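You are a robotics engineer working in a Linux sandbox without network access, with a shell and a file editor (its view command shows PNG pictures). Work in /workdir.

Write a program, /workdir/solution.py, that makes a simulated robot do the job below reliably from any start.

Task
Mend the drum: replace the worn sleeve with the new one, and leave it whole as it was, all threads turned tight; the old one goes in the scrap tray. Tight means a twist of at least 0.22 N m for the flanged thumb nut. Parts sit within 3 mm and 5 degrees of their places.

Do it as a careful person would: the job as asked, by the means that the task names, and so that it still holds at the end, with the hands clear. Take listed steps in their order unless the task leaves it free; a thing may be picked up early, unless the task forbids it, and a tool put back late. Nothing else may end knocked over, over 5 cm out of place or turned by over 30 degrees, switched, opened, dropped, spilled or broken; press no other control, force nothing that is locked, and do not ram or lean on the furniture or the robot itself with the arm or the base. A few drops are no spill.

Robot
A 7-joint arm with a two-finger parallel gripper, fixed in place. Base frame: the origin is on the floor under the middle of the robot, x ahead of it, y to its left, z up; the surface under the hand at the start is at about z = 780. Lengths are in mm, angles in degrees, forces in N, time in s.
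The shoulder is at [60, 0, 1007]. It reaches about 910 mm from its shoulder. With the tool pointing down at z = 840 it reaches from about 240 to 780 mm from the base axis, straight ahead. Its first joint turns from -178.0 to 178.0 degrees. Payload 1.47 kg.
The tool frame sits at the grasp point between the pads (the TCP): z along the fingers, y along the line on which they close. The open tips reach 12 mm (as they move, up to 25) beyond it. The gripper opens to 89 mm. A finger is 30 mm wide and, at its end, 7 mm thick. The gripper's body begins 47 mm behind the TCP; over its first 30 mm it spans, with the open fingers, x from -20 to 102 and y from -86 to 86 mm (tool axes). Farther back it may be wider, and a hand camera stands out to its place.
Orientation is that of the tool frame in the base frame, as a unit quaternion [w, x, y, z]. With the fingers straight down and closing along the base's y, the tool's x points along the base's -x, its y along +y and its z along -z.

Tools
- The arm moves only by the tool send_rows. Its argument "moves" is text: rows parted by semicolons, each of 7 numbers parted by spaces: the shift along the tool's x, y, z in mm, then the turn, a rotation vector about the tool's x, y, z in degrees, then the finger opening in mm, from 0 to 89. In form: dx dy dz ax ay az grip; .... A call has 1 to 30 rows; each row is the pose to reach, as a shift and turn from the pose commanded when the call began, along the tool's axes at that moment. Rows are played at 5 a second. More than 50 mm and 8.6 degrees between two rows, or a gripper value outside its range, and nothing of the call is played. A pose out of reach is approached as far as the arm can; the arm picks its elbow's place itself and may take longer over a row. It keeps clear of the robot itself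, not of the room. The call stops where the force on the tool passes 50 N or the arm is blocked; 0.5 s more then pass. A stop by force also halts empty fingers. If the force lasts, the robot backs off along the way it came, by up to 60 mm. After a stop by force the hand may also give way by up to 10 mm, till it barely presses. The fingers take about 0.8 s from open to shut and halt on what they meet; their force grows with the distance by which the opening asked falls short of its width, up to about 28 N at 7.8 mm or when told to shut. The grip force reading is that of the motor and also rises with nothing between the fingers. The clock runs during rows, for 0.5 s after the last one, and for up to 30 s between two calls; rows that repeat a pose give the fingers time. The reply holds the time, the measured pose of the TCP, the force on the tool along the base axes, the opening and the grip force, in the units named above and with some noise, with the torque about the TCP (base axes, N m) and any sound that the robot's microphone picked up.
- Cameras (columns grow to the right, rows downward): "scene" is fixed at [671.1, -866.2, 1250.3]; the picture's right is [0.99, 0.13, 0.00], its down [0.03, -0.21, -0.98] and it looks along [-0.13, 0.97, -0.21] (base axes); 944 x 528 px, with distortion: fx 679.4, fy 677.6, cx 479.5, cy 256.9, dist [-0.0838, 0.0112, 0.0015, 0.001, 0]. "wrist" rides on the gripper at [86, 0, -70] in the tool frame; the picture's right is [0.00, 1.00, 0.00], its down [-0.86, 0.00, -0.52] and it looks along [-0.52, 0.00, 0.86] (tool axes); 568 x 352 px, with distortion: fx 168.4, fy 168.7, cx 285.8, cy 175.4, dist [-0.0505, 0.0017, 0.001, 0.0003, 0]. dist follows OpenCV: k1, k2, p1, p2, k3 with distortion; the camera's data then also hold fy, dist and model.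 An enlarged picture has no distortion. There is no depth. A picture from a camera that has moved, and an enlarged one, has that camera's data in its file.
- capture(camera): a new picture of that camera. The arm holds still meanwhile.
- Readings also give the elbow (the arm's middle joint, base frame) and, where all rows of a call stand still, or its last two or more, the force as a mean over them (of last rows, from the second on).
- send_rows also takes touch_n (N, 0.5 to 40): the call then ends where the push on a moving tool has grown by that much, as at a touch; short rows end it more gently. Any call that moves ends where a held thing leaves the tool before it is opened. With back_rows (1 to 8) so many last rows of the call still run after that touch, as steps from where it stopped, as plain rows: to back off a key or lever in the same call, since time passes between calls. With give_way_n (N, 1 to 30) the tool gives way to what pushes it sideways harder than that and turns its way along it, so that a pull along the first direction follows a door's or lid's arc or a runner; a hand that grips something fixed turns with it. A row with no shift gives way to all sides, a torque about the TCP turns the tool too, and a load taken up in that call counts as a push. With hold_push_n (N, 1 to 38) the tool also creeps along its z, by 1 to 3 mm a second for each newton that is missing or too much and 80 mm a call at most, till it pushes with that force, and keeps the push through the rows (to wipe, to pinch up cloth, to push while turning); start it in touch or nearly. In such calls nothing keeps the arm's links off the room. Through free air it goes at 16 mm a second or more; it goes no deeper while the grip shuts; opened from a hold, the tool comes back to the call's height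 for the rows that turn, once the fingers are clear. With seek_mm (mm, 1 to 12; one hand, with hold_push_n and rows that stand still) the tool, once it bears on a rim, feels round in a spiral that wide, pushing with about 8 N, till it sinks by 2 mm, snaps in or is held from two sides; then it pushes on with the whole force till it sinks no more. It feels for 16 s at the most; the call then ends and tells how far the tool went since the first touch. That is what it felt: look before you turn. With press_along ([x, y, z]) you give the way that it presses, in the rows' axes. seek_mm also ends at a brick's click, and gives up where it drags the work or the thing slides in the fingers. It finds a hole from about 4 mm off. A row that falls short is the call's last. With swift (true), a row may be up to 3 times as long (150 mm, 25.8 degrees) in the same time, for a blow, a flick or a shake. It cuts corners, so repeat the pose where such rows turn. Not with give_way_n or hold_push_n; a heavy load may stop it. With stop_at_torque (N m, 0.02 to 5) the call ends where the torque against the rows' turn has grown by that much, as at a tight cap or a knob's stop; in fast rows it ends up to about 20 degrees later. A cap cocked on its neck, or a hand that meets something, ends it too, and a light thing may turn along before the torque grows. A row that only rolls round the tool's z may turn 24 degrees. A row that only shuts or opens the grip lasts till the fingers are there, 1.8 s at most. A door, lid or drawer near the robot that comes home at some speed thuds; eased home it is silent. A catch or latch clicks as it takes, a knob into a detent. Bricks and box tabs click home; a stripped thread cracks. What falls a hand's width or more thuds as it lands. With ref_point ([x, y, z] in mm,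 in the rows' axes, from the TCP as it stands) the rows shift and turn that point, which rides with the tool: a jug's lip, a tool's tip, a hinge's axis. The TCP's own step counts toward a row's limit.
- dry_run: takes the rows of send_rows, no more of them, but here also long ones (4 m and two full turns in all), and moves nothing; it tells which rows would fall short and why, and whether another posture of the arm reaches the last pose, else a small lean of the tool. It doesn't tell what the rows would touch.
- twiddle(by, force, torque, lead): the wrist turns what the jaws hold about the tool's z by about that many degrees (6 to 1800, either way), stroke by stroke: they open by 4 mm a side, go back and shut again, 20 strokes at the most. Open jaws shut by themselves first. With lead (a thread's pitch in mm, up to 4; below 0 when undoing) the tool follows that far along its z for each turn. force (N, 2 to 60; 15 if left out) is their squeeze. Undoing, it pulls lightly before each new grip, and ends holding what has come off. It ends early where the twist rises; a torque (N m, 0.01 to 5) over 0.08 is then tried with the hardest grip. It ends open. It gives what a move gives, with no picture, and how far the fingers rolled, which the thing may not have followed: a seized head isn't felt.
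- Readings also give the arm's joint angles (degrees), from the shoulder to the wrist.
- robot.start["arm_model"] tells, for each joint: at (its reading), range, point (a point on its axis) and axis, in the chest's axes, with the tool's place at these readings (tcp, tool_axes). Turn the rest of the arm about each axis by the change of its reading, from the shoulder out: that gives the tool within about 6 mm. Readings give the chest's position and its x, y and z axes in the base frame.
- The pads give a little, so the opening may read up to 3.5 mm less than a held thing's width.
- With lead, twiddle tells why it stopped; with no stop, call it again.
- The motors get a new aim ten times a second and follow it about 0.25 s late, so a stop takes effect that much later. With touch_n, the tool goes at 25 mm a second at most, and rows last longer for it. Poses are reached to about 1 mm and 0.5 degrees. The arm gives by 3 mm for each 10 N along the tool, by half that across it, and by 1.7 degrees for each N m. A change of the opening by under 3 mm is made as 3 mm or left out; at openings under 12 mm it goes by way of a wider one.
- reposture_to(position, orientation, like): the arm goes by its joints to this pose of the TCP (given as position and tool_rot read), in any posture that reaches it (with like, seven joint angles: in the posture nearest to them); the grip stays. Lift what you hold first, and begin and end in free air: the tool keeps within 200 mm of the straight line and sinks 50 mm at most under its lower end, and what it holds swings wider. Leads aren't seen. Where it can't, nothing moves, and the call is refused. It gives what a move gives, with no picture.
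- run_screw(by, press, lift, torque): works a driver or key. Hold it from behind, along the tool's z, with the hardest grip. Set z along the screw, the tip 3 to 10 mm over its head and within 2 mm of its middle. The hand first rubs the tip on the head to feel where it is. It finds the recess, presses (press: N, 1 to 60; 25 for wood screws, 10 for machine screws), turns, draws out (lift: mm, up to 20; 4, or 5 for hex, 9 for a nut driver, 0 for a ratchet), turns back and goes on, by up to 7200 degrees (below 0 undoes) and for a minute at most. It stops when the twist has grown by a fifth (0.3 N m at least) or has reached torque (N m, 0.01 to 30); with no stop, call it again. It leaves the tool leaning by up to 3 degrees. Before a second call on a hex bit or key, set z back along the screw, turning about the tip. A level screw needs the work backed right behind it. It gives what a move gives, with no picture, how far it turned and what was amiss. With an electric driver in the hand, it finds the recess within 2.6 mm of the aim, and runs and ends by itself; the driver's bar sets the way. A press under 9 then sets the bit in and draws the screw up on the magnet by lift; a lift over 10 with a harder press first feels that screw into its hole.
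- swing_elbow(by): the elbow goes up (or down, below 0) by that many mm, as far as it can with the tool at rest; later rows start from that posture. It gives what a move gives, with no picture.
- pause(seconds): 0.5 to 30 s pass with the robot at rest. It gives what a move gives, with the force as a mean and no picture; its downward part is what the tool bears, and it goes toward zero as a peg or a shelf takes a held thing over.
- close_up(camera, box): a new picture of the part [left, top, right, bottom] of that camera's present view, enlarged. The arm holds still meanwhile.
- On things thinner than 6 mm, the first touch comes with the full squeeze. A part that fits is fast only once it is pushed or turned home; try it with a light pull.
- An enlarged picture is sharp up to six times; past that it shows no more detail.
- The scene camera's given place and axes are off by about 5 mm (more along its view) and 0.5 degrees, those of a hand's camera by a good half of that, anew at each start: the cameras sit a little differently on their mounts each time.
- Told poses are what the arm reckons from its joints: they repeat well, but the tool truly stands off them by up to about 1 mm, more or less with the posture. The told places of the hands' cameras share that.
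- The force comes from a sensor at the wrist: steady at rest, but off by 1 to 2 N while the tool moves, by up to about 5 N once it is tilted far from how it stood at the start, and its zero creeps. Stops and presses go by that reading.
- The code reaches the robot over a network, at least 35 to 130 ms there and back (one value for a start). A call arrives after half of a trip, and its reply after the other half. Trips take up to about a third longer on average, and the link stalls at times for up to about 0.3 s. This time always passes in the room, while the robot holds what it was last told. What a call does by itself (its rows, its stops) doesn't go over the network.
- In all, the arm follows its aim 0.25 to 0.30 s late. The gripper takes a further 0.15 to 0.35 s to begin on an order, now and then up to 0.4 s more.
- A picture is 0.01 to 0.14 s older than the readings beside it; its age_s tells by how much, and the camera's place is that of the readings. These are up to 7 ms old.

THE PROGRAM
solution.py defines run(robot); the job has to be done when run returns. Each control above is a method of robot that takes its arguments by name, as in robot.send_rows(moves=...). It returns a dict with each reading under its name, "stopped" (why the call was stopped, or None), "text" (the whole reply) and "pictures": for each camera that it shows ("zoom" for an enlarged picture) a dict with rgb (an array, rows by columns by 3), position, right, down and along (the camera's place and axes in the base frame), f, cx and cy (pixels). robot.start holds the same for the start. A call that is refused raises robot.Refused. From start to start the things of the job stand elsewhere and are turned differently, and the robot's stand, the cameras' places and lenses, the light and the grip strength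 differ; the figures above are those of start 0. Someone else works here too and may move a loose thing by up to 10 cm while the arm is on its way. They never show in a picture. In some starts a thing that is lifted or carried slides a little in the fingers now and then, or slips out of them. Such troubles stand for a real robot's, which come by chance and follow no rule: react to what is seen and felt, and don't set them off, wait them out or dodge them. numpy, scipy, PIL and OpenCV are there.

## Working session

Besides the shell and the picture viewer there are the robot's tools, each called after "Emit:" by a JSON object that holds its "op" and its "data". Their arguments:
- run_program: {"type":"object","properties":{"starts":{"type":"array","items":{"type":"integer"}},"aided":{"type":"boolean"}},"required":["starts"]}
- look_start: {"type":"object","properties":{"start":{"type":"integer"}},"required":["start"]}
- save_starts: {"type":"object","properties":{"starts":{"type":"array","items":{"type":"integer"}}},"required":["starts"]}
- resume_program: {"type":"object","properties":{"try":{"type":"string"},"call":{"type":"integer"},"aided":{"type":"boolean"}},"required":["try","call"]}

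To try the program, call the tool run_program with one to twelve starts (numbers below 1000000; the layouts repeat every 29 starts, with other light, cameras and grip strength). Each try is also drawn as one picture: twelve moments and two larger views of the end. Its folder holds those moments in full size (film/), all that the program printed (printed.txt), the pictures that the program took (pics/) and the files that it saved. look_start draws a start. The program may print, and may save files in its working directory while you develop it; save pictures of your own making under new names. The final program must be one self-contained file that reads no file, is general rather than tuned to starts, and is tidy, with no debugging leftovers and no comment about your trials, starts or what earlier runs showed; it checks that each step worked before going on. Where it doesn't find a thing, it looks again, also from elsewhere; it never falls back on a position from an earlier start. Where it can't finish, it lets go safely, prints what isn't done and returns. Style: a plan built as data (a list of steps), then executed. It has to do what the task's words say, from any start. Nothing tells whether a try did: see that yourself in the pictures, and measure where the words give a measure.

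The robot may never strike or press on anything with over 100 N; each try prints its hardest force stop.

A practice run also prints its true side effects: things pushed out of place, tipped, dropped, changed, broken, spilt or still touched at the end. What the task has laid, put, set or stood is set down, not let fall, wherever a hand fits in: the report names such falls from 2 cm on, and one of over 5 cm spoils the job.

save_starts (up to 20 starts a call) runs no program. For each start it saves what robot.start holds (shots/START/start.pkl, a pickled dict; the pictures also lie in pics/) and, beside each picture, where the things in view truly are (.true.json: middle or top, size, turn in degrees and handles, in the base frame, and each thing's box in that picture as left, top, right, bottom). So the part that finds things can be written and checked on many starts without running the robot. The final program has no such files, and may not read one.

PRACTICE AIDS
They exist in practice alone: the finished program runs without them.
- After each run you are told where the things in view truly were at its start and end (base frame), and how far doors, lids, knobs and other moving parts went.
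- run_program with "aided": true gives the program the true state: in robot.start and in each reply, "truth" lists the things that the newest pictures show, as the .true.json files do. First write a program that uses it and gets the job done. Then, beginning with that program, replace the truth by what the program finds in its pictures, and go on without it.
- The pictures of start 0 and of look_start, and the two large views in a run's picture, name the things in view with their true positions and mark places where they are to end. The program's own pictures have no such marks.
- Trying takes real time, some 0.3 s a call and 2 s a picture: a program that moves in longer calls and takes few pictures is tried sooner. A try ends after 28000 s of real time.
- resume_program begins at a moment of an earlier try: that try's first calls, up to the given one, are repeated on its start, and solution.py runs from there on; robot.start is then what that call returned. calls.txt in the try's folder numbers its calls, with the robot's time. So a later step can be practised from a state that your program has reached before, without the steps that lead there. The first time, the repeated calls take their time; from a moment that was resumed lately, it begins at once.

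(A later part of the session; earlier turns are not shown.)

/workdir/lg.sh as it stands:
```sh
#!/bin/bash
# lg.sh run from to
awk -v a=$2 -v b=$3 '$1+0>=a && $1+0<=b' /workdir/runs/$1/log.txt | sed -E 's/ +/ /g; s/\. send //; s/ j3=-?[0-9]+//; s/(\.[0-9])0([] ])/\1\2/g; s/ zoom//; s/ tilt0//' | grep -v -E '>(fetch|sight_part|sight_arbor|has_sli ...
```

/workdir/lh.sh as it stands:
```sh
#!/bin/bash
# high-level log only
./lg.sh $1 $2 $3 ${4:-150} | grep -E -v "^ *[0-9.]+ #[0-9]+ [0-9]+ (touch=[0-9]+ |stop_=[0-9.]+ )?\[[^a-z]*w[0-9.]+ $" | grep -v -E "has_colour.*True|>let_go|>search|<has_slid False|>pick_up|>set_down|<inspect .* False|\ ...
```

View /workdir/runs/022_start1/film.png

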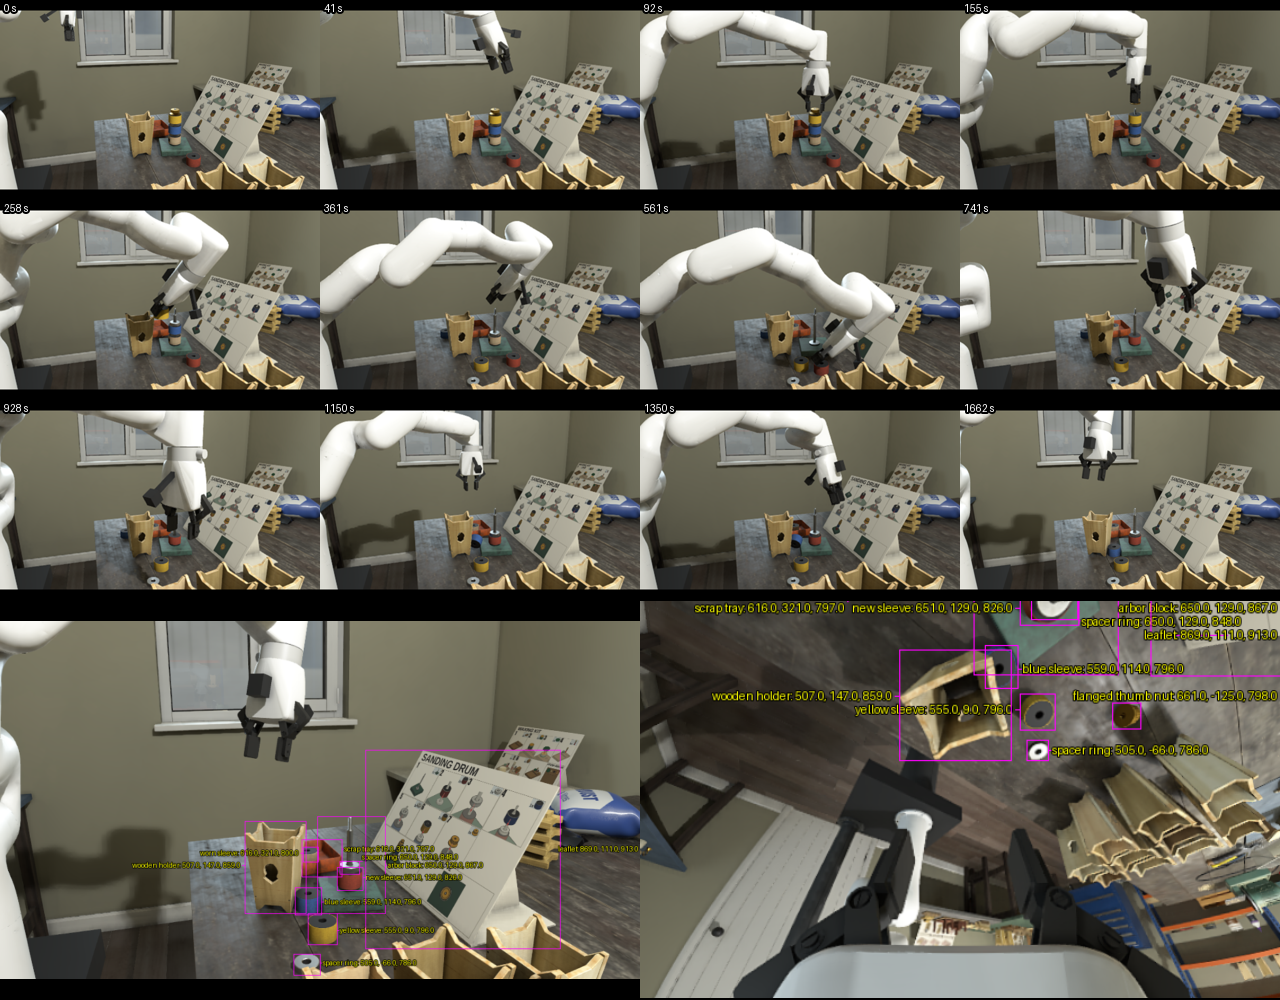

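```bash
cd /workdir && ./lh.sh 022_start1 1400 1670 135 | grep -v -E "has_colour|fit blue|TROUBLE the hand|>inspect" | cut -c1-125 | tail -44; ./lh.sh 022_start3 1080 1260 120 | grep -v -E ">twist" | tail -30
```

```text
1406.0 #636 <find_pose blue sleeve (68.02 [563.8 386.3 801.1] [-0.07 0.96 0.28])
1410.5 #638 <find_pose blue sleeve (72.77 [647.7 347.5 802.3] [0.97 0.03 0.26])
1414.9 #640 <find_pose blue sleeve (76.31 [680.6 388.3 823.8] [-0.94 0.03 -0.33])
1422.7 #644 <find_pose blue sleeve (124.96 [614.1 325.7 809.9] [-0.2 0.81 -0.55])
1431.9 #648 <find_pose blue sleeve (58.67 [465.0 123.1 818.3] [0.98 0.2 0.07])
1435.4 #650 <find_pose blue sleeve (32.56 [311.0 110.1 810.1] [0.92 -0.31 -0.23])
1442.5 #654 <find_pose blue sleeve (35.41 [311.5 8.4 809.7] [0.85 -0.02 -0.52])
1446.8 #656 <find_pose blue sleeve (83.06 [497.2 105.1 804.7] [0.7 0.71 0.0])
1450.8 #658 <find_pose blue sleeve (89.48 [526.2 -22.3 787.2] [-0.98 0.01 0.22])
1457.5 #662 <find_pose blue sleeve (94.15 [558.4 128.2 795.8] [0.46 0.83 0.31])
1461.2 #664 <find_pose blue sleeve (89.17 [560.9 130.3 809.8] [0.55 0.74 0.39])
1461.2 #664 <inspect blue sleeve True
1461.2 #664 >hover G([560.9 130.3 809.8]H-23.1/28.6/-7.3 h69/t43 room-20 c164) blue sleeve
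1476.9 #666 19 touch=6 [575.8 155.5 949.6] F [-1.2 0.5 -0.1] T0.14 w64.0 in row 13: touch
1484.7 #667 >hover G([560.9 130.3 809.8]H36.1/37.2/-3.0 h-111/t-30 room-20 c211) blue sleeve
1494.7 #670 20 touch=6 [579.2 165.6 956.9] F [-0.4 0.8 0.0] T0.05 w64.0 in row 12: touch
1504.5 #671 >hover G([560.9 130.3 809.8]H-23.1/28.6/-7.3 h69/t43 room-20 c287) blue sleeve
1517.7 #676 19 touch=6 [575.5 157.5 944.6] F [-0.6 0.7 0.5] T0.1 w64.0 in row 14: touch
1525.8 #677 >hover G([560.9 130.3 809.8]H36.1/37.2/-3.0 h-111/t-30 room-20 c331) blue sleeve
1536.2 #680 20 touch=6 [578.9 167.2 948.9] F [-0.9 1.7 0.7] T0.06 w64.0 in row 14: touch
1544.6 #681 >hover G([560.9 130.3 809.8]H-23.1/28.6/-7.3 h69/t43 room-20 c407) blue sleeve
1557.2 #686 PIC 177 blue sleeve [567.0, 141.0, 808.0] tilt123 hand[57.3 -3.0 86.5]
1557.2 #686 <locate blue sleeve ([558.5 135.7 809.8] 0.68)
1570.1 #687 >hover G([558.5 135.7 809.8]H-51.1/30.2/-3.4 h39/t15 room-15 c352) blue sleeve
1576.3 #689 20 touch=6 [579.6 155.4 940.5] F [0.2 0.4 0.7] T0.01 w64.0 in row 16: touch
1586.7 #690 >hover G([558.5 135.7 809.8]H-51.1/30.2/-3.4 h39/t15 room-15 c441) blue sleeve
1591.7 #692 20 touch=6 [578.2 157.1 941.1] F [-0.3 1.3 0.2] T0.03 w64.0 in row 16: touch
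1600.9 #693 >hover G([558.5 135.7 809.8]H19.1/32.9/2.1 h-111/t-47 room-20 c478) blue sleeve
1610.7 #696 20 touch=6 [574.8 168.5 946.4] F [-0.6 1.4 0.4] T0.12 w64.0 in row 14: touch
1619.7 #697 >hover G([558.5 135.7 809.8]H19.1/32.9/2.1 h-111/t-47 room-20 c564) blue sleeve
1624.6 #699 20 touch=6 [574.9 167.4 947.4] F [-0.8 1.9 0.5] T0.15 w64.0 in row 13: touch
1634.8 #700 >hover G([558.5 135.7 809.8]H-51.1/30.2/-3.4 h39/t15 room-15 c595) blue sleeve
1644.8 #703 20 touch=6 [579.7 157.8 940.6] F [0.0 0.9 0.8] T-0.01 w64.0 in row 16: touch
1653.9 #704 >hover G([558.5 135.7 809.8]H-51.1/30.2/-3.4 h39/t15 room-15 c681) blue sleeve
1658.8 #706 20 touch=6 [578.5 156.0 941.1] F [-0.3 0.9 1.3] T0.02 w64.0 in row 16: touch
1658.8 #706 >withdraw
1662.2 #708 mount [1.1 -1.5 -3.4 0.0 0.1 0.2] cpu 417.79 MB 259
1138.1 #719 <twist 0.33
1142.0 #724 <twist 0.28
1145.9 #729 <twist 0.29
1150.1 #734 <twist 0.41
1157.2 #742 <twist 0.29
1161.1 #747 <twist 0.32
1165.0 #752 <twist 0.29
1169.7 #757 <twist 0.27
1173.6 #762 <twist 0.27
1177.5 #767 <twist 0.22
1182.3 #772 <twist 0.20
1186.2 #777 <twist 0.18
1190.1 #782 <twist 0.15
1194.0 #787 <twist 0.09
1204.2 #800 <twist 0.14
1208.1 #805 <twist 0.23
1212.0 #810 <twist 0.29
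1212.8 #811 <tighten nut False
1217.6 #815 23 stop_=0.15 [527.8 358.9 962.3] F [0.2 -0.1 1.8] T0.18 w32.0 in row 2: the torque grew by the amount asked
1219.5 #817 >tighten nut 0.33
1222.7 #821 <twist -0.01
1227.8 #827 <twist 0.38
1235.0 #835 <twist 0.28
1238.9 #840 <twist 0.27
1243.0 #845 <twist 0.24
1246.9 #850 <twist 0.40
1246.9 #850 <tighten nut True
1246.9 #850 <screw_down nut True
1249.3 #852 >withdraw
1251.3 #853 mount [0.3 3.3 -1.2 -0.3 -0.1 0.1] cpu 77.02 MB 267
```

```bash
cd /workdir && ./lg.sh 022_start3 985 1250 120 | awk '/stop_=/{print ""; print; next} /<twist/{printf "(%s) ",$4; next} />twist/{skip=4; next} /tighten|slip_on|screw/{print ""; print; next} / F \[/{ if(skip>0){skip--; next} for(i=1;i<=NF;i++) if($i ~ /^T-?[0-9]/){ fz=$(i-1); sub("]","",fz); printf "%s/%s%s ", substr($i,2), fz, ($(i+1)+0==0 && substr($(i+1),2)+0>36)?"o":""}}' | cut -c1-1500
```

```text
0.21/0.4 0.12/0.3 0.13/0.4 (0.15) 0.38/0.5 (0.17) 0.34/0.4 (0.17) 0.36/1.0 (0.14) 0.07/0.5 0.52/0.3 (0.19) 0.34/0.0 (0.09) 0.37/0.7 (0.09) 0.25/2.4 (0.04) 0.17/0.0 0.14/2.1 0.15/0.5 0.21/0.0 0.43/1.6 (0.12) 0.58/0.0 (0.21) 0.59/0.1 (0.19) 0.36/1.3 (0.06) 0.51/0.0 (0.18) 0.52/0.4 (0.15) 
1041.7 #604 <tighten nut False
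0.0/-0.23o 0.0/0.1o 0.08/0.7 
1046.2 #608 23 stop_=0.15 [527.5 359.1 961.8] F [-1.5 -0.1 0.3] T-0.15 w31.6 in row 2: the torque grew by the amount ask
0.0/0.29o -0.01/0.36o 
1048.2 #610 >tighten nut 0.37
(-0.01) -0.08/0.38 0.42/0.2 (0.21) 0.38/0.1 (0.28) 0.46/1.3 (0.32) 0.52/-0.1 (0.36) 0.36/2.0 (0.26) 0.3/0.3 (0.29) 0.4/0.0 (0.23) 0.5/0.4 (0.29) 0.45/-0.2 (0.26) 0.43/0.2 (0.19) 0.39/0.0 (0.21) 0.36/0.0 (0.17) 0.29/0.3 (0.18) 0.25/0.4 (0.15) 0.13/0.3 0.17/-0.2 0.11/0.0 0.04/0.1 0.05/0.4 0.01/-0.2 -0.08/0.3 -0.02/-0.1 
1114.5 #693 <tighten nut False
-0.01/-0.24o 0.0/0.0o -0.03/0.19 
1119.8 #697 23 stop_=0.15 [528.2 358.9 961.9] F [-0.7 -0.6 1.2] T-0.17 w31.2 in row 2: the torque grew by the amount ask
0.0/0.12o 0.0/0.23o 
1121.8 #699 >tighten nut 0.35
(-0.00) 0.18/0.45 0.4/0.3 (0.27) 0.41/0.3 (0.33) 0.54/-0.1 (0.33) 0.42/0.2 (0.28) 0.53/-0.1 (0.29) 0.38/0.3 (0.41) 0.0/-0.35o 0.0/0.2o 0.06/0.28 0.34/1.3 (0.29) 0.49/1.4 (0.32) 0.32/0.1 (0.29) 0.37/-0.2 (0.27) 0.43/-0.2 (0.27) 0.43/0.2 (0.22) 0.36/0.6 (0.20) 0.34/1.4 (0.18) 0.29/0.2 (0.15) 0.25/0.3 (0.09) 0.21/0.2 0.14/0.0 0.09/3.0 0.08/0.2 0.02/0.4 -0.02/0.2 -0.08/0.2 0.12/0.0 0.55/2.0 (0.14) 0.45/0.3 (0.23) 0.54/0.2 (0.29) 0.2/2.4 
1212.8 #811 <tighten nut False
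0.0/1.0o 0.0/0.5o 0.12/0.42 
1217.6 #815 23 stop_=0.15 [527.8 358.9 962.3] F [0.2 -0.1 1.8] T0.18 w32.0 in row 2: the torque grew by the amount asked
0.0/0.41o -0.01/0.42o 
1219.5 #817 >tighten nut 0.33
(-0.01) 0.06/0.53 0.6/0.3 (0.38) 0.0/0.3o -0.01/0.3o 0.09/0.63 0.58/0.8 (0.28) 0.6/0.4 (0.27) 0.57/0.7 (0.24) 0.61/1.2 (0.40) 
1246.9 #850 <tighten nut True

1246.9 #850 <screw_down nut True
0.0/0.68o -0.01/0.2o 
```

```bash
cd /workdir && grep -l twiddle *.py src*/*.py runs/*/calls.txt; grep -h -i twiddle runs/*/calls.txt | head; grep -n twiddle x1.py x2.py base.py | cut -c1-220; cat x2.py | head -50; for r in runs/00[3-5]* runs/016_start0 runs/020_start2; do echo $r; head -c 700 $r/printed.txt; done
```

```text
x1.py
runs/005_start0/calls.txt
runs/016_start0/calls.txt
runs/016_start11/calls.txt
7 44.7 s twiddle
9 82.1 s twiddle
11 151.2 s twiddle
13 214.0 s twiddle
15 279.0 s twiddle
17 352.5 s twiddle
14 30.9 s twiddle
16 43.6 s twiddle
18 57.0 s twiddle
18 39.7 s twiddle
x1.py:30:        r = robot.twiddle(**k); arm.note(r); arm.accept()

def run(robot):
    _L.update(f=open('log.txt', 'w'), shots=[], troubles=[], clock=0, calls=0); robot = _Robot(robot)
    job = Job(robot); arm = job.arm; nut = job.bench.parts['nut']
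    for step, *a in PLAN[:4]:
        for _ in range(4):
            try: step(job, *a); break
            except Trouble: pass
    job.bench.stack_top = lambda: 930.0
    for _ in range(4):
        try: job.thread(job.fetch('nut')); break
        except Trouble: pass
    def T(n=4):
        o = [arm.torque[2]]
        for _ in range(n - 1): arm.move(arm.aim); o.append(arm.torque[2])
        return np.array(o)
    def yaws():
        t = {t['name'][:5]: t for t in robot.capture(camera='wrist')['truth']}
        return '(b%d n%d %s)' % (wrap(y0 - t['arbor']['yaw']), wrap(t['arbor']['yaw'] - t['flang']['yaw']), t['flang']['foot_top_z'][0])
    y0 = [t['yaw'] for t in robot.start['truth'] if t['name'] == 'arbor block'][0]
    def sweep(by, n, lim):
        o = []
        for k in range(n):
            arm.roll(by, by / 360, step=5); t = T(); o.append('%d±%d' % (100 * t.mean(), 100 * t.std()))
            if k % 4 == 3: o.append('F%.1f z%.1f' % (arm.force[2], arm.place[2]) + yaws())
            if abs(t.mean()) > lim: break
        print('by', by, *o, 'w%.1f' % arm.width, yaws())
    print(yaws())
    for k in range(14):
        ok = arm.roll(288, 1.0, 12 if k > 6 else 23.5, stop_at_torque=0.15); print(k, arm.place[2], arm.force[2], yaws(), end='; ')
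        if not ok: break
        job.regrip(nut, -288)
    arm.set_opening(45); arm.roll(-72 * int((150 - job.swing()) / 72)); arm.set_opening(0)
    z = arm.aim[2]; press = job.bench.arbor[0] > 500
    arm.go_level(z - 8 if press else z + 6, 1)
    sweep(-5, 8, 9); sweep(5, 12, 0.7); sweep(10, 16, 0.7)
    arm.go_level(z, 1); sweep(-4, 12, 9); sweep(8, 8, 0.7)
    arm.set_opening(60); arm.go_level(1040)
runs/003_start0
[{'name': 'arbor block', 'centre': [596.0, 297.0, 867.0], 'size': [120.0, 120.0, 174.0], 'yaw': -47.0, 'tilt': 0, 'foot_top_z': [780.0, 953.0]}, {'name': 'new sleeve', 'centre': [718.0, 167.0, 796.0], 'size': [50.0, 48.0, 32.0], 'yaw': -43.0, 'tilt': 0, 'foot_top_z': [780.0, 812.0]}, {'name': 'spacer ring', 'centre': [596.0, 297.0, 848.0], 'size': [40.0, 38.0, 12.0], 'yaw': -47.0, 'tilt': 0, 'foot_top_z': [842.0, 854.0]}, {'name': 'blue sleeve', 'centre': [596.0, 297.0, 870.0], 'size': [50.0, 48.0, 32.0], 'yaw': -47.0, 'tilt': 0, 'foot_top_z': [854.0, 886.0]}, {'name': 'spacer ring', 'centre': [596.0, 297.0, 892.0], 'size': [40.0, 38.0, 12.0], 'yaw': -47.0, 'tilt': 0, 'foot_top_z': [886.0, 8runs/004_start0
rep t 3.0 cmd [ 519.8 -150.5 1090.2] pos [519.8, -150.5, 1090.2] F [0.0, -0.1, 0.1] T [0.02, -0.01, 0.01] w 88.8 0.1 stop None j [-21.5, 1.1, 3.3, 95.6, 0.1, 83.2, -30.3] []
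clock: 3.0
position: [519.8, -150.5, 1090.2]
tool_rot: [-0.001, 0.994, 0.105, 0.003]
ft_force: [0.0, -0.1, 0.1]
wrist_torque: [0.02, -0.01, 0.01]
gripper_width: 88.8
finger_force: 0.1
joint angles: [-21.5, 1.1, 3.3, 95.6, 0.1, 83.2, -30.3]
elbow: [114.9, -18.0, 1299.1]
chest position: [-0.1, 0.1, 1007.0]
chest axes: [[1.0, -0.0001, 0.0], [0.0001, 1.0, 0.0], [0.0, 0.0, 1.0]]
x t 5.0 cmd [ 520. -150. 1090.] pos [520.0, -150.2, 1090.2] F [-0.1, 0.0, -0.1] T [0.0, -0.02, 0.0] w 88.8 0.1 stop None j [-21.4, 1.5, 3.4, 95.0, -0runs/005_start0
rep t 3.1 cmd [ 596.4  296.8 1100. ] pos [596.4, 296.8, 1100.0] F [-0.2, 0.2, 0.1] T [-0.02, -0.04, 0.0] w 88.8 0.1 stop None j [30.4, 34.7, -2.9, 46.6, 1.6, 98.7, -1.5] []
above t 4.4 cmd [ 596.  297. 1000.] pos [594.8, 296.9, 999.3] F [-0.2, -0.1, -0.4] T [0.0, -0.03, 0.0] w 60.0 0.1 stop None j [30.8, 28.4, -2.5, 73.3, 1.1, 78.5, -2.0] []
at t 5.8 cmd [596. 297. 962.] pos [594.8, 297.4, 961.8] F [0.0, -0.1, 0.0] T [0.01, 0.0, 0.0] w 60.0 0.0 stop None j [30.8, 28.8, -2.3, 78.9, 1.1, 72.6, -1.9] []
grip t 7.8 cmd [596. 297. 962.] pos [595.3, 296.5, 962.0] F [-0.5, -2.6, 0.0] T [-0.11, -0.09, -0.05] w 33.2 27.6 stop None j [30.7, 28.6, -2.3, 79.2, 1.2, 72.3, -1.9] []
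clock: 7.8
position: [5runs/016_start0
(b0 n0 y0)
{'by': 720, 'torque': 0.3, 'lead': 1} 30.9 the twist at the wrist rose to the torque asked for 960.4 
fingers rolled: 11.0
strokes: 2
stopped: the twist at the wrist rose to the torque asked for (b0 n9 y0)
{'by': 360, 'torque': 0.3, 'lead': 1} 43.6 the twist at the wrist rose to the torque asked for 960.3 
fingers rolled: 1.0
strokes: 2
stopped: the twist at the wrist rose to the torque asked for (b0 n10 y0)
{'by': 360, 'torque': 0.45, 'lead': 1} 57.0 the twist at the wrist rose to the torque asked for 960.1 
fingers rolled: 1.0
strokes: 2
stopped: the twist at the wrist rose to the torque asked for (b0 n16 y0)
by -3 -38±13 -26±14 -24±5 -17±8 F0.3 z960.1(b0 n6 y0) -8±9 -13±5runs/020_start2
(b0 n-105 937.0)
0 967.2 -2.9 (b0 n-177 936.0); 1 966.5 -0.3 (b0 n116 935.0); 2 965.4 0.1 (b0 n44 934.0); 3 964.6 0.1 (b0 n-19 933.0); 4 963.6 0.0 (b0 n-91 932.0); 5 963.0 1.5 (b0 n-154 931.0); 6 962.0 -0.1 (b0 n135 930.0); 7 961.0 0.0 (b0 n-107 930.0); by -5 -12±1 0±1 15±1 -28±0 F-13.1 z960.8(b0 n-110 930.0) -21±1 -16±1 -12±0 -6±0 F-11.9 z960.9(b0 n-130 930.0) w31.2 (b0 n-130 930.0)
by 5 10±1 15±1 21±0 26±1 F-11.8 z960.8(b0 n-111 930.0) 27±0 54±1 45±2 42±2 F-15.9 z960.6(b1 n-103 930.0) 35±2 27±0 12±0 0±0 F-16.4 z960.4(b1 n-103 930.0) w33.1 (b1 n-103 930.0)
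by 10 -17±1 49±3 31±1 12±3 F-16.1 z960.6(b4 n-103 930.0) 4±1 9±2 55±1 38±1 F-14.5 z960.7(b9 n-103 930.0) 21�
```

```bash
cd /workdir && cat x1.py | sed -n 20,50p; for r in runs/016_start0 runs/016_start11 runs/016_start2 runs/019_start0 runs/019_start4 runs/020_start4; do echo; echo == $r; tr '\n' ' ' < $r/printed.txt | sed 's/the twist at the wrist rose to the torque asked for/ROSE/g' | head -c 1500; done
```

```text
        return '(b%d n%d y%d)' % (wrap(y0 - t['arbor']['yaw']), wrap(t['arbor']['yaw'] - t['flang']['yaw']), wrap(t['arbor']['yaw'] - t['yello']['yaw']))
    y0 = [t['yaw'] for t in robot.start['truth'] if t['name'] == 'arbor block'][0]
    def sweep(by, n, lim):
        o = []
        for k in range(n):
            arm.roll(by, by / 360, step=5); t = T(); o.append('%d±%d' % (100 * t.mean(), 100 * t.std()))
            if k % 4 == 3: o.append('F%.1f z%.1f' % (arm.force[2], arm.place[2]) + yaws())
            if abs(t.mean()) > lim: break
        print('by', by, *o, 'w%.1f' % arm.width, yaws())
    def tw(**k):
        r = robot.twiddle(**k); arm.note(r); arm.accept()
        print(k, r['clock'], r['stopped'], r['position'][2], r['text'].split(']]')[-1][:300], yaws())
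    arm.set_opening(0)
    arm.go_level(arm.aim[2] - {596: 4, 700: 8, 448: 14, 552: 8}.get(c[0], 8), 1)
    sweep(20, 4, 0.6); sweep(6, 20, 0.5); sweep(-5, 12, 9); sweep(5, 16, 0.5)
    arm.go_level(961); sweep(-5, 12, 9)
    arm.set_opening(60); arm.go_level(1040)

== runs/016_start0
(b0 n0 y0) {'by': 720, 'torque': 0.3, 'lead': 1} 30.9 ROSE 960.4  fingers rolled: 11.0 strokes: 2 stopped: ROSE (b0 n9 y0) {'by': 360, 'torque': 0.3, 'lead': 1} 43.6 ROSE 960.3  fingers rolled: 1.0 strokes: 2 stopped: ROSE (b0 n10 y0) {'by': 360, 'torque': 0.45, 'lead': 1} 57.0 ROSE 960.1  fingers rolled: 1.0 strokes: 2 stopped: ROSE (b0 n16 y0) by -3 -38±13 -26±14 -24±5 -17±8 F0.3 z960.1(b0 n6 y0) -8±9 -13±5 -10±3 -7±6 F0.4 z960.2(b0 n-7 y0) -10±6 -6±4 -5±4 -8±1 F0.3 z960.2(b0 n-19 y0) w31.2 (b0 n-19 y0) 
== runs/016_start11
(b0 n0 y0) {'by': 720, 'torque': 0.3, 'lead': 1} 39.7 ROSE 960.6  fingers rolled: 0.0 strokes: 2 stopped: ROSE (b0 n6 y0) {'by': 360, 'torque': 0.3, 'lead': 1} 54.8 ROSE 960.6  fingers rolled: 21.0 strokes: 2 stopped: ROSE (b0 n8 y0) {'by': 360, 'torque': 0.45, 'lead': 1} 67.9 ROSE 960.2  fingers rolled: 9.0 strokes: 2 stopped: ROSE (b0 n18 y0) by -3 -23±14 -13±8 -12±12 -13±11 F0.2 z960.2(b0 n7 y-1) -6±11 -5±3 -6±4 -5±2 F0.3 z960.3(b0 n-5 y-1) -4±3 -4±0 0±5 0±5 F0.3 z960.3(b0 n-18 y-1) w31.1 (b0 n-18 y-1) 
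== runs/016_start2
(b0 n0 y0) by 10 16±12 10±7 -5±7 -13±6 F0.4 z961.7(b0 n7 y0) 25±2 26±3 8±7 5±0 F-2.9 z960.4(b0 n26 y0) 6±0 5±1 8±2 11±1 F-3.0 z960.2(b0 n66 y1) 16±5 20±6 0±4 -15±5 F-4.0 z960.2(b0 n84 y1) 24±8 45±8 31±7 9±4 F-6.0 z959.9(b0 n108 y1) 12±1 17±4 11±6 28±4 F-3.2 z960.0(b0 n143 y1) 7±9 -11±7 47±5 37±5 F-5.5 z960.0(b0 n144 y1) w33.1 (b0 n144 y1) by -3 7±5 11±10 19±7 -19±3 F-3.4 z960.4(b0 n144 y1) -47±4 -48±6 -42±1 -35±4 F-3.8 z960.1(b0 n143 y1) -28±7 -20±4 -16±1 -12±6 F-6.8 z959.7(b0 n136 y1) w33.4 (b0 n136 y1) 
== runs/019_start0
(b0 n-18 937.0) 0 966.8 -1.5 (b0 n-90 936.0); 1 965.8 0.3 (b0 n-162 935.0); 2 964.7 0.0 (b0 n127 934.0); 3 964.2 -0.1 (b0 n45 933.0); 4 962.9 0.1 (b0 n-28 932.0); 5 962.0 -0.1 (b0 n-98 931.0); 6 961.3 0.1 (b0 n-180 930.0); 7 960.5 0.0 (b0 n-15 930.0); by -5 -4±0 -4±0 -2±0 -2±1 F8.9 z960.0(b0 n-35 930.0) -3±1 -3±0 -3±0 -3±0 F9.1 z959.7(b0 n-55 930.0) w34.0 (b0 n-55 930.0) by 5 3±0 1±1 2±1 1±1 F9.0 z959.4(b0 n-36 930.0) 0±1 1±1 2±0 2±1 F9.2 z958.7(b0 n-17 930.0) 2±0 2±1 2±1 3±0 F7.9 z958.5(b0 n4 930.0) 1±1 2±1 2±1 3±0 F8.0 z958.4(b0 n24 930.0) w33.5 (b0 n24 930.0) by 10 2±0 2±1 2±0 1±1 F8.6 z958.0(b0 n64 930.0) 0±2 -2±1 1±2 3±0 F8.6 z957.9(b0 n104 929.0) 2±2 1±2 1±1 2±1 F8.3 z958.2(b0 n143 929.0) 1±2 3±1 20±1 -3±1 F7.6 z959.1(b0 n168 929.0) w32.0 (b0 n168 929.0) by -4 -38±7 -30±6 -25±7 -16±8 F0.2 z960.0(b0 n168 930.0) -19±2 0±6 5±6 5±6 F-3.4 z960.0(b0 n168 929.0) 15±7 20±5 -51±2 -46±5 F-3.7 z960.1(b0 n168 929.0) w32.5 (b0 n168 929.0) by 8 42±9 41±6 23±7 16±3 F-3.2 z959.8(b0 n168 930.0) -4±9 -14±3 47±7 36±5 F-4.2 z959.9(b0 n168 929.0) 18±6 2±5 -6±7 -3±4 F-3.6 z959.9(b0 n168 929.0) 43±4 31±3 18±3 0±4 F-4.2 z959.8(b1 n167 929.0) w33.5 (b1 n167 929.0) 
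== runs/019_start4
(b0 n23 937.0) 0 966.7 -2.2 (b0 n-49 936.0); 1 965.9 0.3 (b0 n-121 935.0); 2 965.3 0.1 (b0 n167 934.0); 3 964.1 0.1 (b0 n96 933.0); 4 963.2 0.1 (b0 n24 932.0); 5 962.0 -0.1 (b0 n-48 931.0); 6 961.1 0.0 (b0 n-121 930.0); 7 960.0 0.2 (b0 n41 930.0); by -5 -6±5 -5±4 20±1 -7±7 F-0.1 z960.0(b0 n40 930.0) -1±3 -3±1 -3±2 1±1 F0.2 z960.1(b0 n20 930.0) w31.2 (b0 n20 930.0) by 5 2±1 0±1 -1±1 6±6 F0.3 z960.0(b0 n41 930.0) 6±1 3±5 6±7 15±3 F-0.0 z960.0(b0 n60 930.0) 6±10 13±6 32±22 46±10 F-0.1 z959.9(b0 n77 930.0) 39±8 30±10 33±7 28±6 F0.3 z959.8(b0 n83 930.0) w33.5 (b0 n83 930.0) by 10 10±7 14±11 17±4 5±0 F-0.9 z959.8(b0 n108 930.0) -9±4 14±3 16±10 44±13 F-0.7 z960.0(b0 n134 929.0) 25±10 37±11 41±4 26±4 F-0.1 z959.9(b0 n153 929.0) 3±5 -16±9 40±8 28±5 F-0.4 z959.6(b1 n153 929.0) w33.5 (b1 n153 929.0) by -4 -3±1 -5±1 -4±0 -3±1 F5.3 z959.3(b1 n138 929.0) -2±1 -5±0 -3±0 -5±0 F5.2 z959.4(b1 n124 929.0) -2±1 -2±1 -3±0 -1±1 F3.9 z959.3(b1 n109 930.0) w33.3 (b1 n109 930.0) by 8 4±1 5±0 5±0 5±0 F3.3 z959.1(b1 n141 929.0) 7±0 6±1 4±0 3±0 F4.3 z958.7(b1 n174 929.0) 4±0 5±1 16±0 27±4 F3.6 z958.1(b1 n-163 929.0) 19±2 7±0 2±1 50±1 F5.2 z958.5(b1 n-163 929.0) w32.5 (b1 n-162 929.0) 
== runs/020_start4
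(b0 n10 937.0) 0 967.0 -2.4 (b0 n-63 936.0); 1 966.9 0.2 (b0 n-134 935.0); 2 965.1 0.0 (b0 n148 934.0); 3 964.4 0.0 (b0 n76 933.0); 4 964.0 0.2 (b0 n5 932.0); 5 963.1 0.3 (b0 n-77 931.0); 6 961.6 0.1 (b0 n-149 930.0); 7 960.7 0.2 (b0 n8 930.0); by -5 -26±1 -20±1 -16±0 -7±1 F11.3 z959.8(b0 n-12 930.0) -3±0 -2±0 -3±0 -4±0 F11.2 z959.4(b0 n-36 930.0) w32.5 (b0 n-36 930.0) by 5 1±1 1±0 2±0 3±0 F11.1 z959.3(b0 n-16 930.0) 8±1 13±1 13±1 15±1 F11.1 z959.1(b0 n1 930.0) 25±0 28±0 59±2 55±2 F10.5 z959.2(b0 n12 930.0) w32.5 (b0 n12 930.0) by 10 40±0 33±1 12±1 60±2 F11.9 z959.4(b0 n12 930.0) 43±0 28±1 10±0 -5±1 F10.5 z959.3(b1 n11 930.0) 53±1 38±3 19±0 5±1 F9.1 z958.7(b1 n11 930.0) 61±2 45±2 29±2 24±1 F7.6 z958.5(b1 n11 930.0) w33.5 (b1 n11 930.0) by -4 -28±1 -26±1 -23±0 -18±0 F-0.8 z958.6(b1 n-4 930.0) -13±1 -8±0 -5±0 -3±0 F-0.7 z958.7(b1 n-20 930.0) -4±0 -4±0 -3±0 -2±0 F-0.4 z958.9(b0 n-36 930.0) w33.3 (b0 n-36 930.0) by 8 3±0 2±0 4±0 13±1 F0.1 z958.9(b0 n-6 930.0) 12±0 3±0 24±1 61±1 F-4.8 z960.5(b1 n11 930.0) w31.7 (b1 n11 930.0) 
```

```bash
cd /workdir && ls && wc -l src/*.py && cat build.sh ed.py && cat src/a_head.py src/b_view.py
```

```text
__pycache__
base.py
build.sh
c1.py
c2.py
d0.py
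d1.py
d2.py
d3.py
d4.py
d5.py
e1.py
e2.py
e3.py
ed.py
h1.py
h2.py
h3.py
hv.py
k1.py
k2.py
k3.py
kin.py
lay.py
lg.sh
lh.sh
lib.py
m1.py
m2.py
mont.py
p1.py
p2.py
p3.py
pics
rb.py
runs
shots
solution.py
src
src_old1
src_old2
start0
summ.py
t1.py
t2.py
t3.py
t4.py
t5.py
t6.py
t7.py
t_.py
v
x1.py
x2.py
x3.py
x4.py
   95 src/a_head.py
   75 src/b_view.py
  201 src/c_arm.py
  104 src/d_map.py
  215 src/e_parts.py
  265 src/f_bench.py
  584 src/g_job.py
   70 src/z_dev.py
 1609 total
#!/bin/bash
cd /workdir
python3 - "$1" <<'P'
import glob,sys
s='\n\n'.join(open(f).read().rstrip('\n')+'\n' for f in sorted(glob.glob('src/[a-y]*.py')))
if sys.argv[1]!='final': s+=open('src/z_dev.py').read()
if sys.argv[1] not in ('final','dev'): s+=open(sys.argv[1]).read()
open('solution.py','w').write(s)
P
python3 -c "import solution" && wc -l solution.py; python3 -m pyflakes solution.py 2>/dev/null | head
def edit(f,*pairs):
    s=open(f).read()
    for a,b in pairs:
        if isinstance(a,tuple):
            i=s.index(a[0]); j=s.index(a[1],i) if a[1] else len(s); s=s[:i]+b+s[j:]
        else:
            assert s.count(a)==1,(f,a,s.count(a)); s=s.replace(a,b)
    open(f,'w').write(s)
"""Replaces the worn sleeve of a sanding drum. Lengths are in mm, angles in degrees."""
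import functools
import itertools
from dataclasses import dataclass, replace

import cv2
import numpy as np
from scipy import ndimage, optimize
from scipy.spatial.transform import Rotation

TABLE = 780.0
BLOCK_SIDE, BLOCK_TOP = 120.0, TABLE + 24
TRAY_SIDE, TRAY_FLOOR, TRAY_RIM = 130.0, TABLE + 4, TABLE + 35
SEAT, ARBOR_TIP = TABLE + 30, TABLE + 173
SHOULDER = TABLE + 144  # Where the arbor narrows to its thread.
PITCH, THREAD = 1.25, 7.4  # The nut rises by THREAD until it is free.
HOVER = ARBOR_TIP + 43
TIGHT = 0.22  # N m
CAMERA, WRIST = np.array([86.0, 0.0, -70.0]), np.array([-76.0, 0.0, -247.0])
GRIP = np.array([0.0, 0.0, 10.0])  # The point between the pads that lies on a held part's axis.
UP = np.array([0.0, 0.0, 1.0])
FLAT = np.array([1.0, 1.0, 0.0])

# Hue and its spread for the colours of the job.
HUES = {'yellow': (49, 13), 'blue': (217, 20), 'red': (9, 11), 'orange': (16, 11),
        'brass': (42, 13), 'green': (168, 42)}


def turn(vector):
    """Rotation matrix of a rotation vector."""
    return Rotation.from_rotvec(vector, degrees=True).as_matrix()


def turn_vector(matrix):
    return Rotation.from_matrix(matrix).as_rotvec(degrees=True)


def lean(heading, tilt=0.0):
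    """Tool orientation with the camera's side toward heading and the hand leaning that way."""
    angles = np.stack(np.broadcast_arrays(heading, tilt), -1)
    return Rotation.from_euler('ZY', angles, degrees=True).as_matrix() * [1, -1, -1]


TILTS = np.arange(-60, 43.1, 0.5)  # The leans at which the hand stays clear of the table.
LEANS = lean(0, TILTS)


def toward(heading):
    angle = np.radians(heading)
    return np.stack([np.cos(angle), np.sin(angle), 0 * angle], -1)


def bearing(vector):
    return np.degrees(np.arctan2(vector[..., 1], vector[..., 0]))


def wrap(angle):
    return (angle + 180) % 360 - 180


def at_height(point, z):
    return point * FLAT + z * UP


def length(vector):
    return np.linalg.norm(vector, axis=-1)


def unit(vector):
    return vector / length(vector)[..., None]


def grid(middle, reach, step, z):
    """Points of a level square round middle; y grows with the rows and x with the columns."""
    ticks = np.arange(-int(reach / step), int(reach / step) + 1) * step
    x, y = np.meshgrid(middle[0] + ticks, middle[1] + ticks)
    return np.stack([x, y, np.full(x.shape, float(z))], -1)


def best_of(candidates, scores):
    index = np.unravel_index(np.argmax(scores), scores.shape)
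    return candidates[index], scores[index]


def peaks(places, scores, least, count):
    """The best places that score more than least and lie well apart."""
    found = []
    while len(found) < count and scores.max() > least:
        found.append(best_of(places, scores)[0])
        scores = scores * (length(places - found[-1]) > 45)
    return found


class Trouble(Exception):
    """A step did not work out; it may be tried again."""
class View:
    """An undistorted picture together with the place and axes of its camera."""

    def __init__(self, picture):
        self.rgb = np.ascontiguousarray(picture['rgb'])
        self.lens = np.array([[picture['f'], 0, picture['cx']],
                              [0, picture.get('fy', picture['f']), picture['cy']], [0, 0, 1.0]])
        if 'dist' in picture:
            self.rgb = cv2.undistort(self.rgb, self.lens, np.array(picture['dist'], float))
        self.told_place = np.array(picture['position'], float)
        self.told_axes = Rotation.from_matrix(
            np.array([picture['right'], picture['down'], picture['along']]).T).as_matrix()
        self.place, self.axes = self.told_place, self.told_axes

    def remount(self, mount):
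        """Correct the camera's pose by a shift and a turn along its own axes."""
        self.place = self.told_place + self.told_axes @ mount[:3]
        self.axes = self.told_axes @ turn(mount[3:])
        return self

    def project(self, points):
        seen = (points - self.place) @ self.axes @ self.lens.T
        return np.where(seen[..., 2:] > 1, seen[..., :2] / np.maximum(seen[..., 2:], 1), -99.0)

    def sample(self, image, points):
        """Values of a picture-sized image where the points appear, 0 outside of it."""
        pixels = self.project(points)
        return ndimage.map_coordinates(image, [pixels[..., 1], pixels[..., 0]], np.float32, order=1)

    @functools.lru_cache(maxsize=4)
    def tint(self, colour):
        """How strongly each pixel has the colour, from 0 to 1."""
        hsv = cv2.cvtColor(cv2.GaussianBlur(self.rgb.astype(np.float32), (0, 0), 0.7), cv2.COLOR_RGB2HSV)
        hue, spread = HUES[colour]
        strength = hsv[..., 1] * hsv[..., 2] / (hsv[..., 2] + 10)
        return strength * np.exp(-0.5 * (wrap(hsv[..., 0] - hue) / spread) ** 4)

    @functools.lru_cache(maxsize=2)
    def gradient(self):
        """The colour gradient as complex numbers at twice its angle, and its energy."""
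        shade = np.sqrt(self.rgb.astype(np.float32) + 10)
        dx, dy = (ndimage.gaussian_filter(shade, (1, 1, 0), order) for order in ((0, 1, 0), (1, 0, 0)))
        return ((dx + 1j * dy) ** 2).sum(-1), (dx ** 2 + dy ** 2).sum(-1)

    @functools.lru_cache(maxsize=2)
    def crests(self):
        """The gradient along the very crests of the edges, of about unit size."""
        field = ndimage.gaussian_filter(self.gradient()[0], 0.7)
        size, angle = np.abs(field), np.angle(field) / 2
        pixels, across = np.indices(size.shape), np.array([np.sin(angle), np.cos(angle)])
        beside = [ndimage.map_coordinates(size, pixels + way * across, order=1) for way in (-1.5, 1.5)]
        return field / (size + 4 * np.percentile(size, 25) + 0.004) * (size > np.maximum(*beside))

    @functools.lru_cache(maxsize=8)
    def edges(self, blur, sharp):
        """The gradient, evened out so that faint edges count nearly as much as strong ones."""
        if sharp:
            return ndimage.gaussian_filter(self.crests(), blur) * blur / 0.6
        field, energy = (ndimage.gaussian_filter(image, blur) for image in self.gradient())
        return field / (energy + 2 * np.percentile(energy, 25) + 0.004)

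    def wall_tint(self, colour, feet, radius, height, axis=UP):
        """Mean tint on the near wall of cylinders, less the tint just beside them."""
        side = radius * unit(np.cross(axis, self.place - feet))
        near, image = np.cross(side, axis), self.tint(colour)
        on = [self.sample(image, feet + out + share * height * axis)
              for out in (0.7 * (near - side), near, 0.7 * (near + side)) for share in (0.2, 0.5, 0.8)]
        beside = [self.sample(image, feet + out * side + height / 2 * axis) for out in (-1.4, 1.4)]
        return np.maximum(np.mean(on, 0) - np.mean(beside, 0), 0)


def drum_score(views, feet):
    """How well a yellow sleeve above a blue one shows at each of the places."""
    return np.mean([np.sqrt(view.wall_tint('yellow', at_height(feet, 898), 25, 32)
                            * view.wall_tint('blue', at_height(feet, 854), 25, 32)) for view in views], 0)
```

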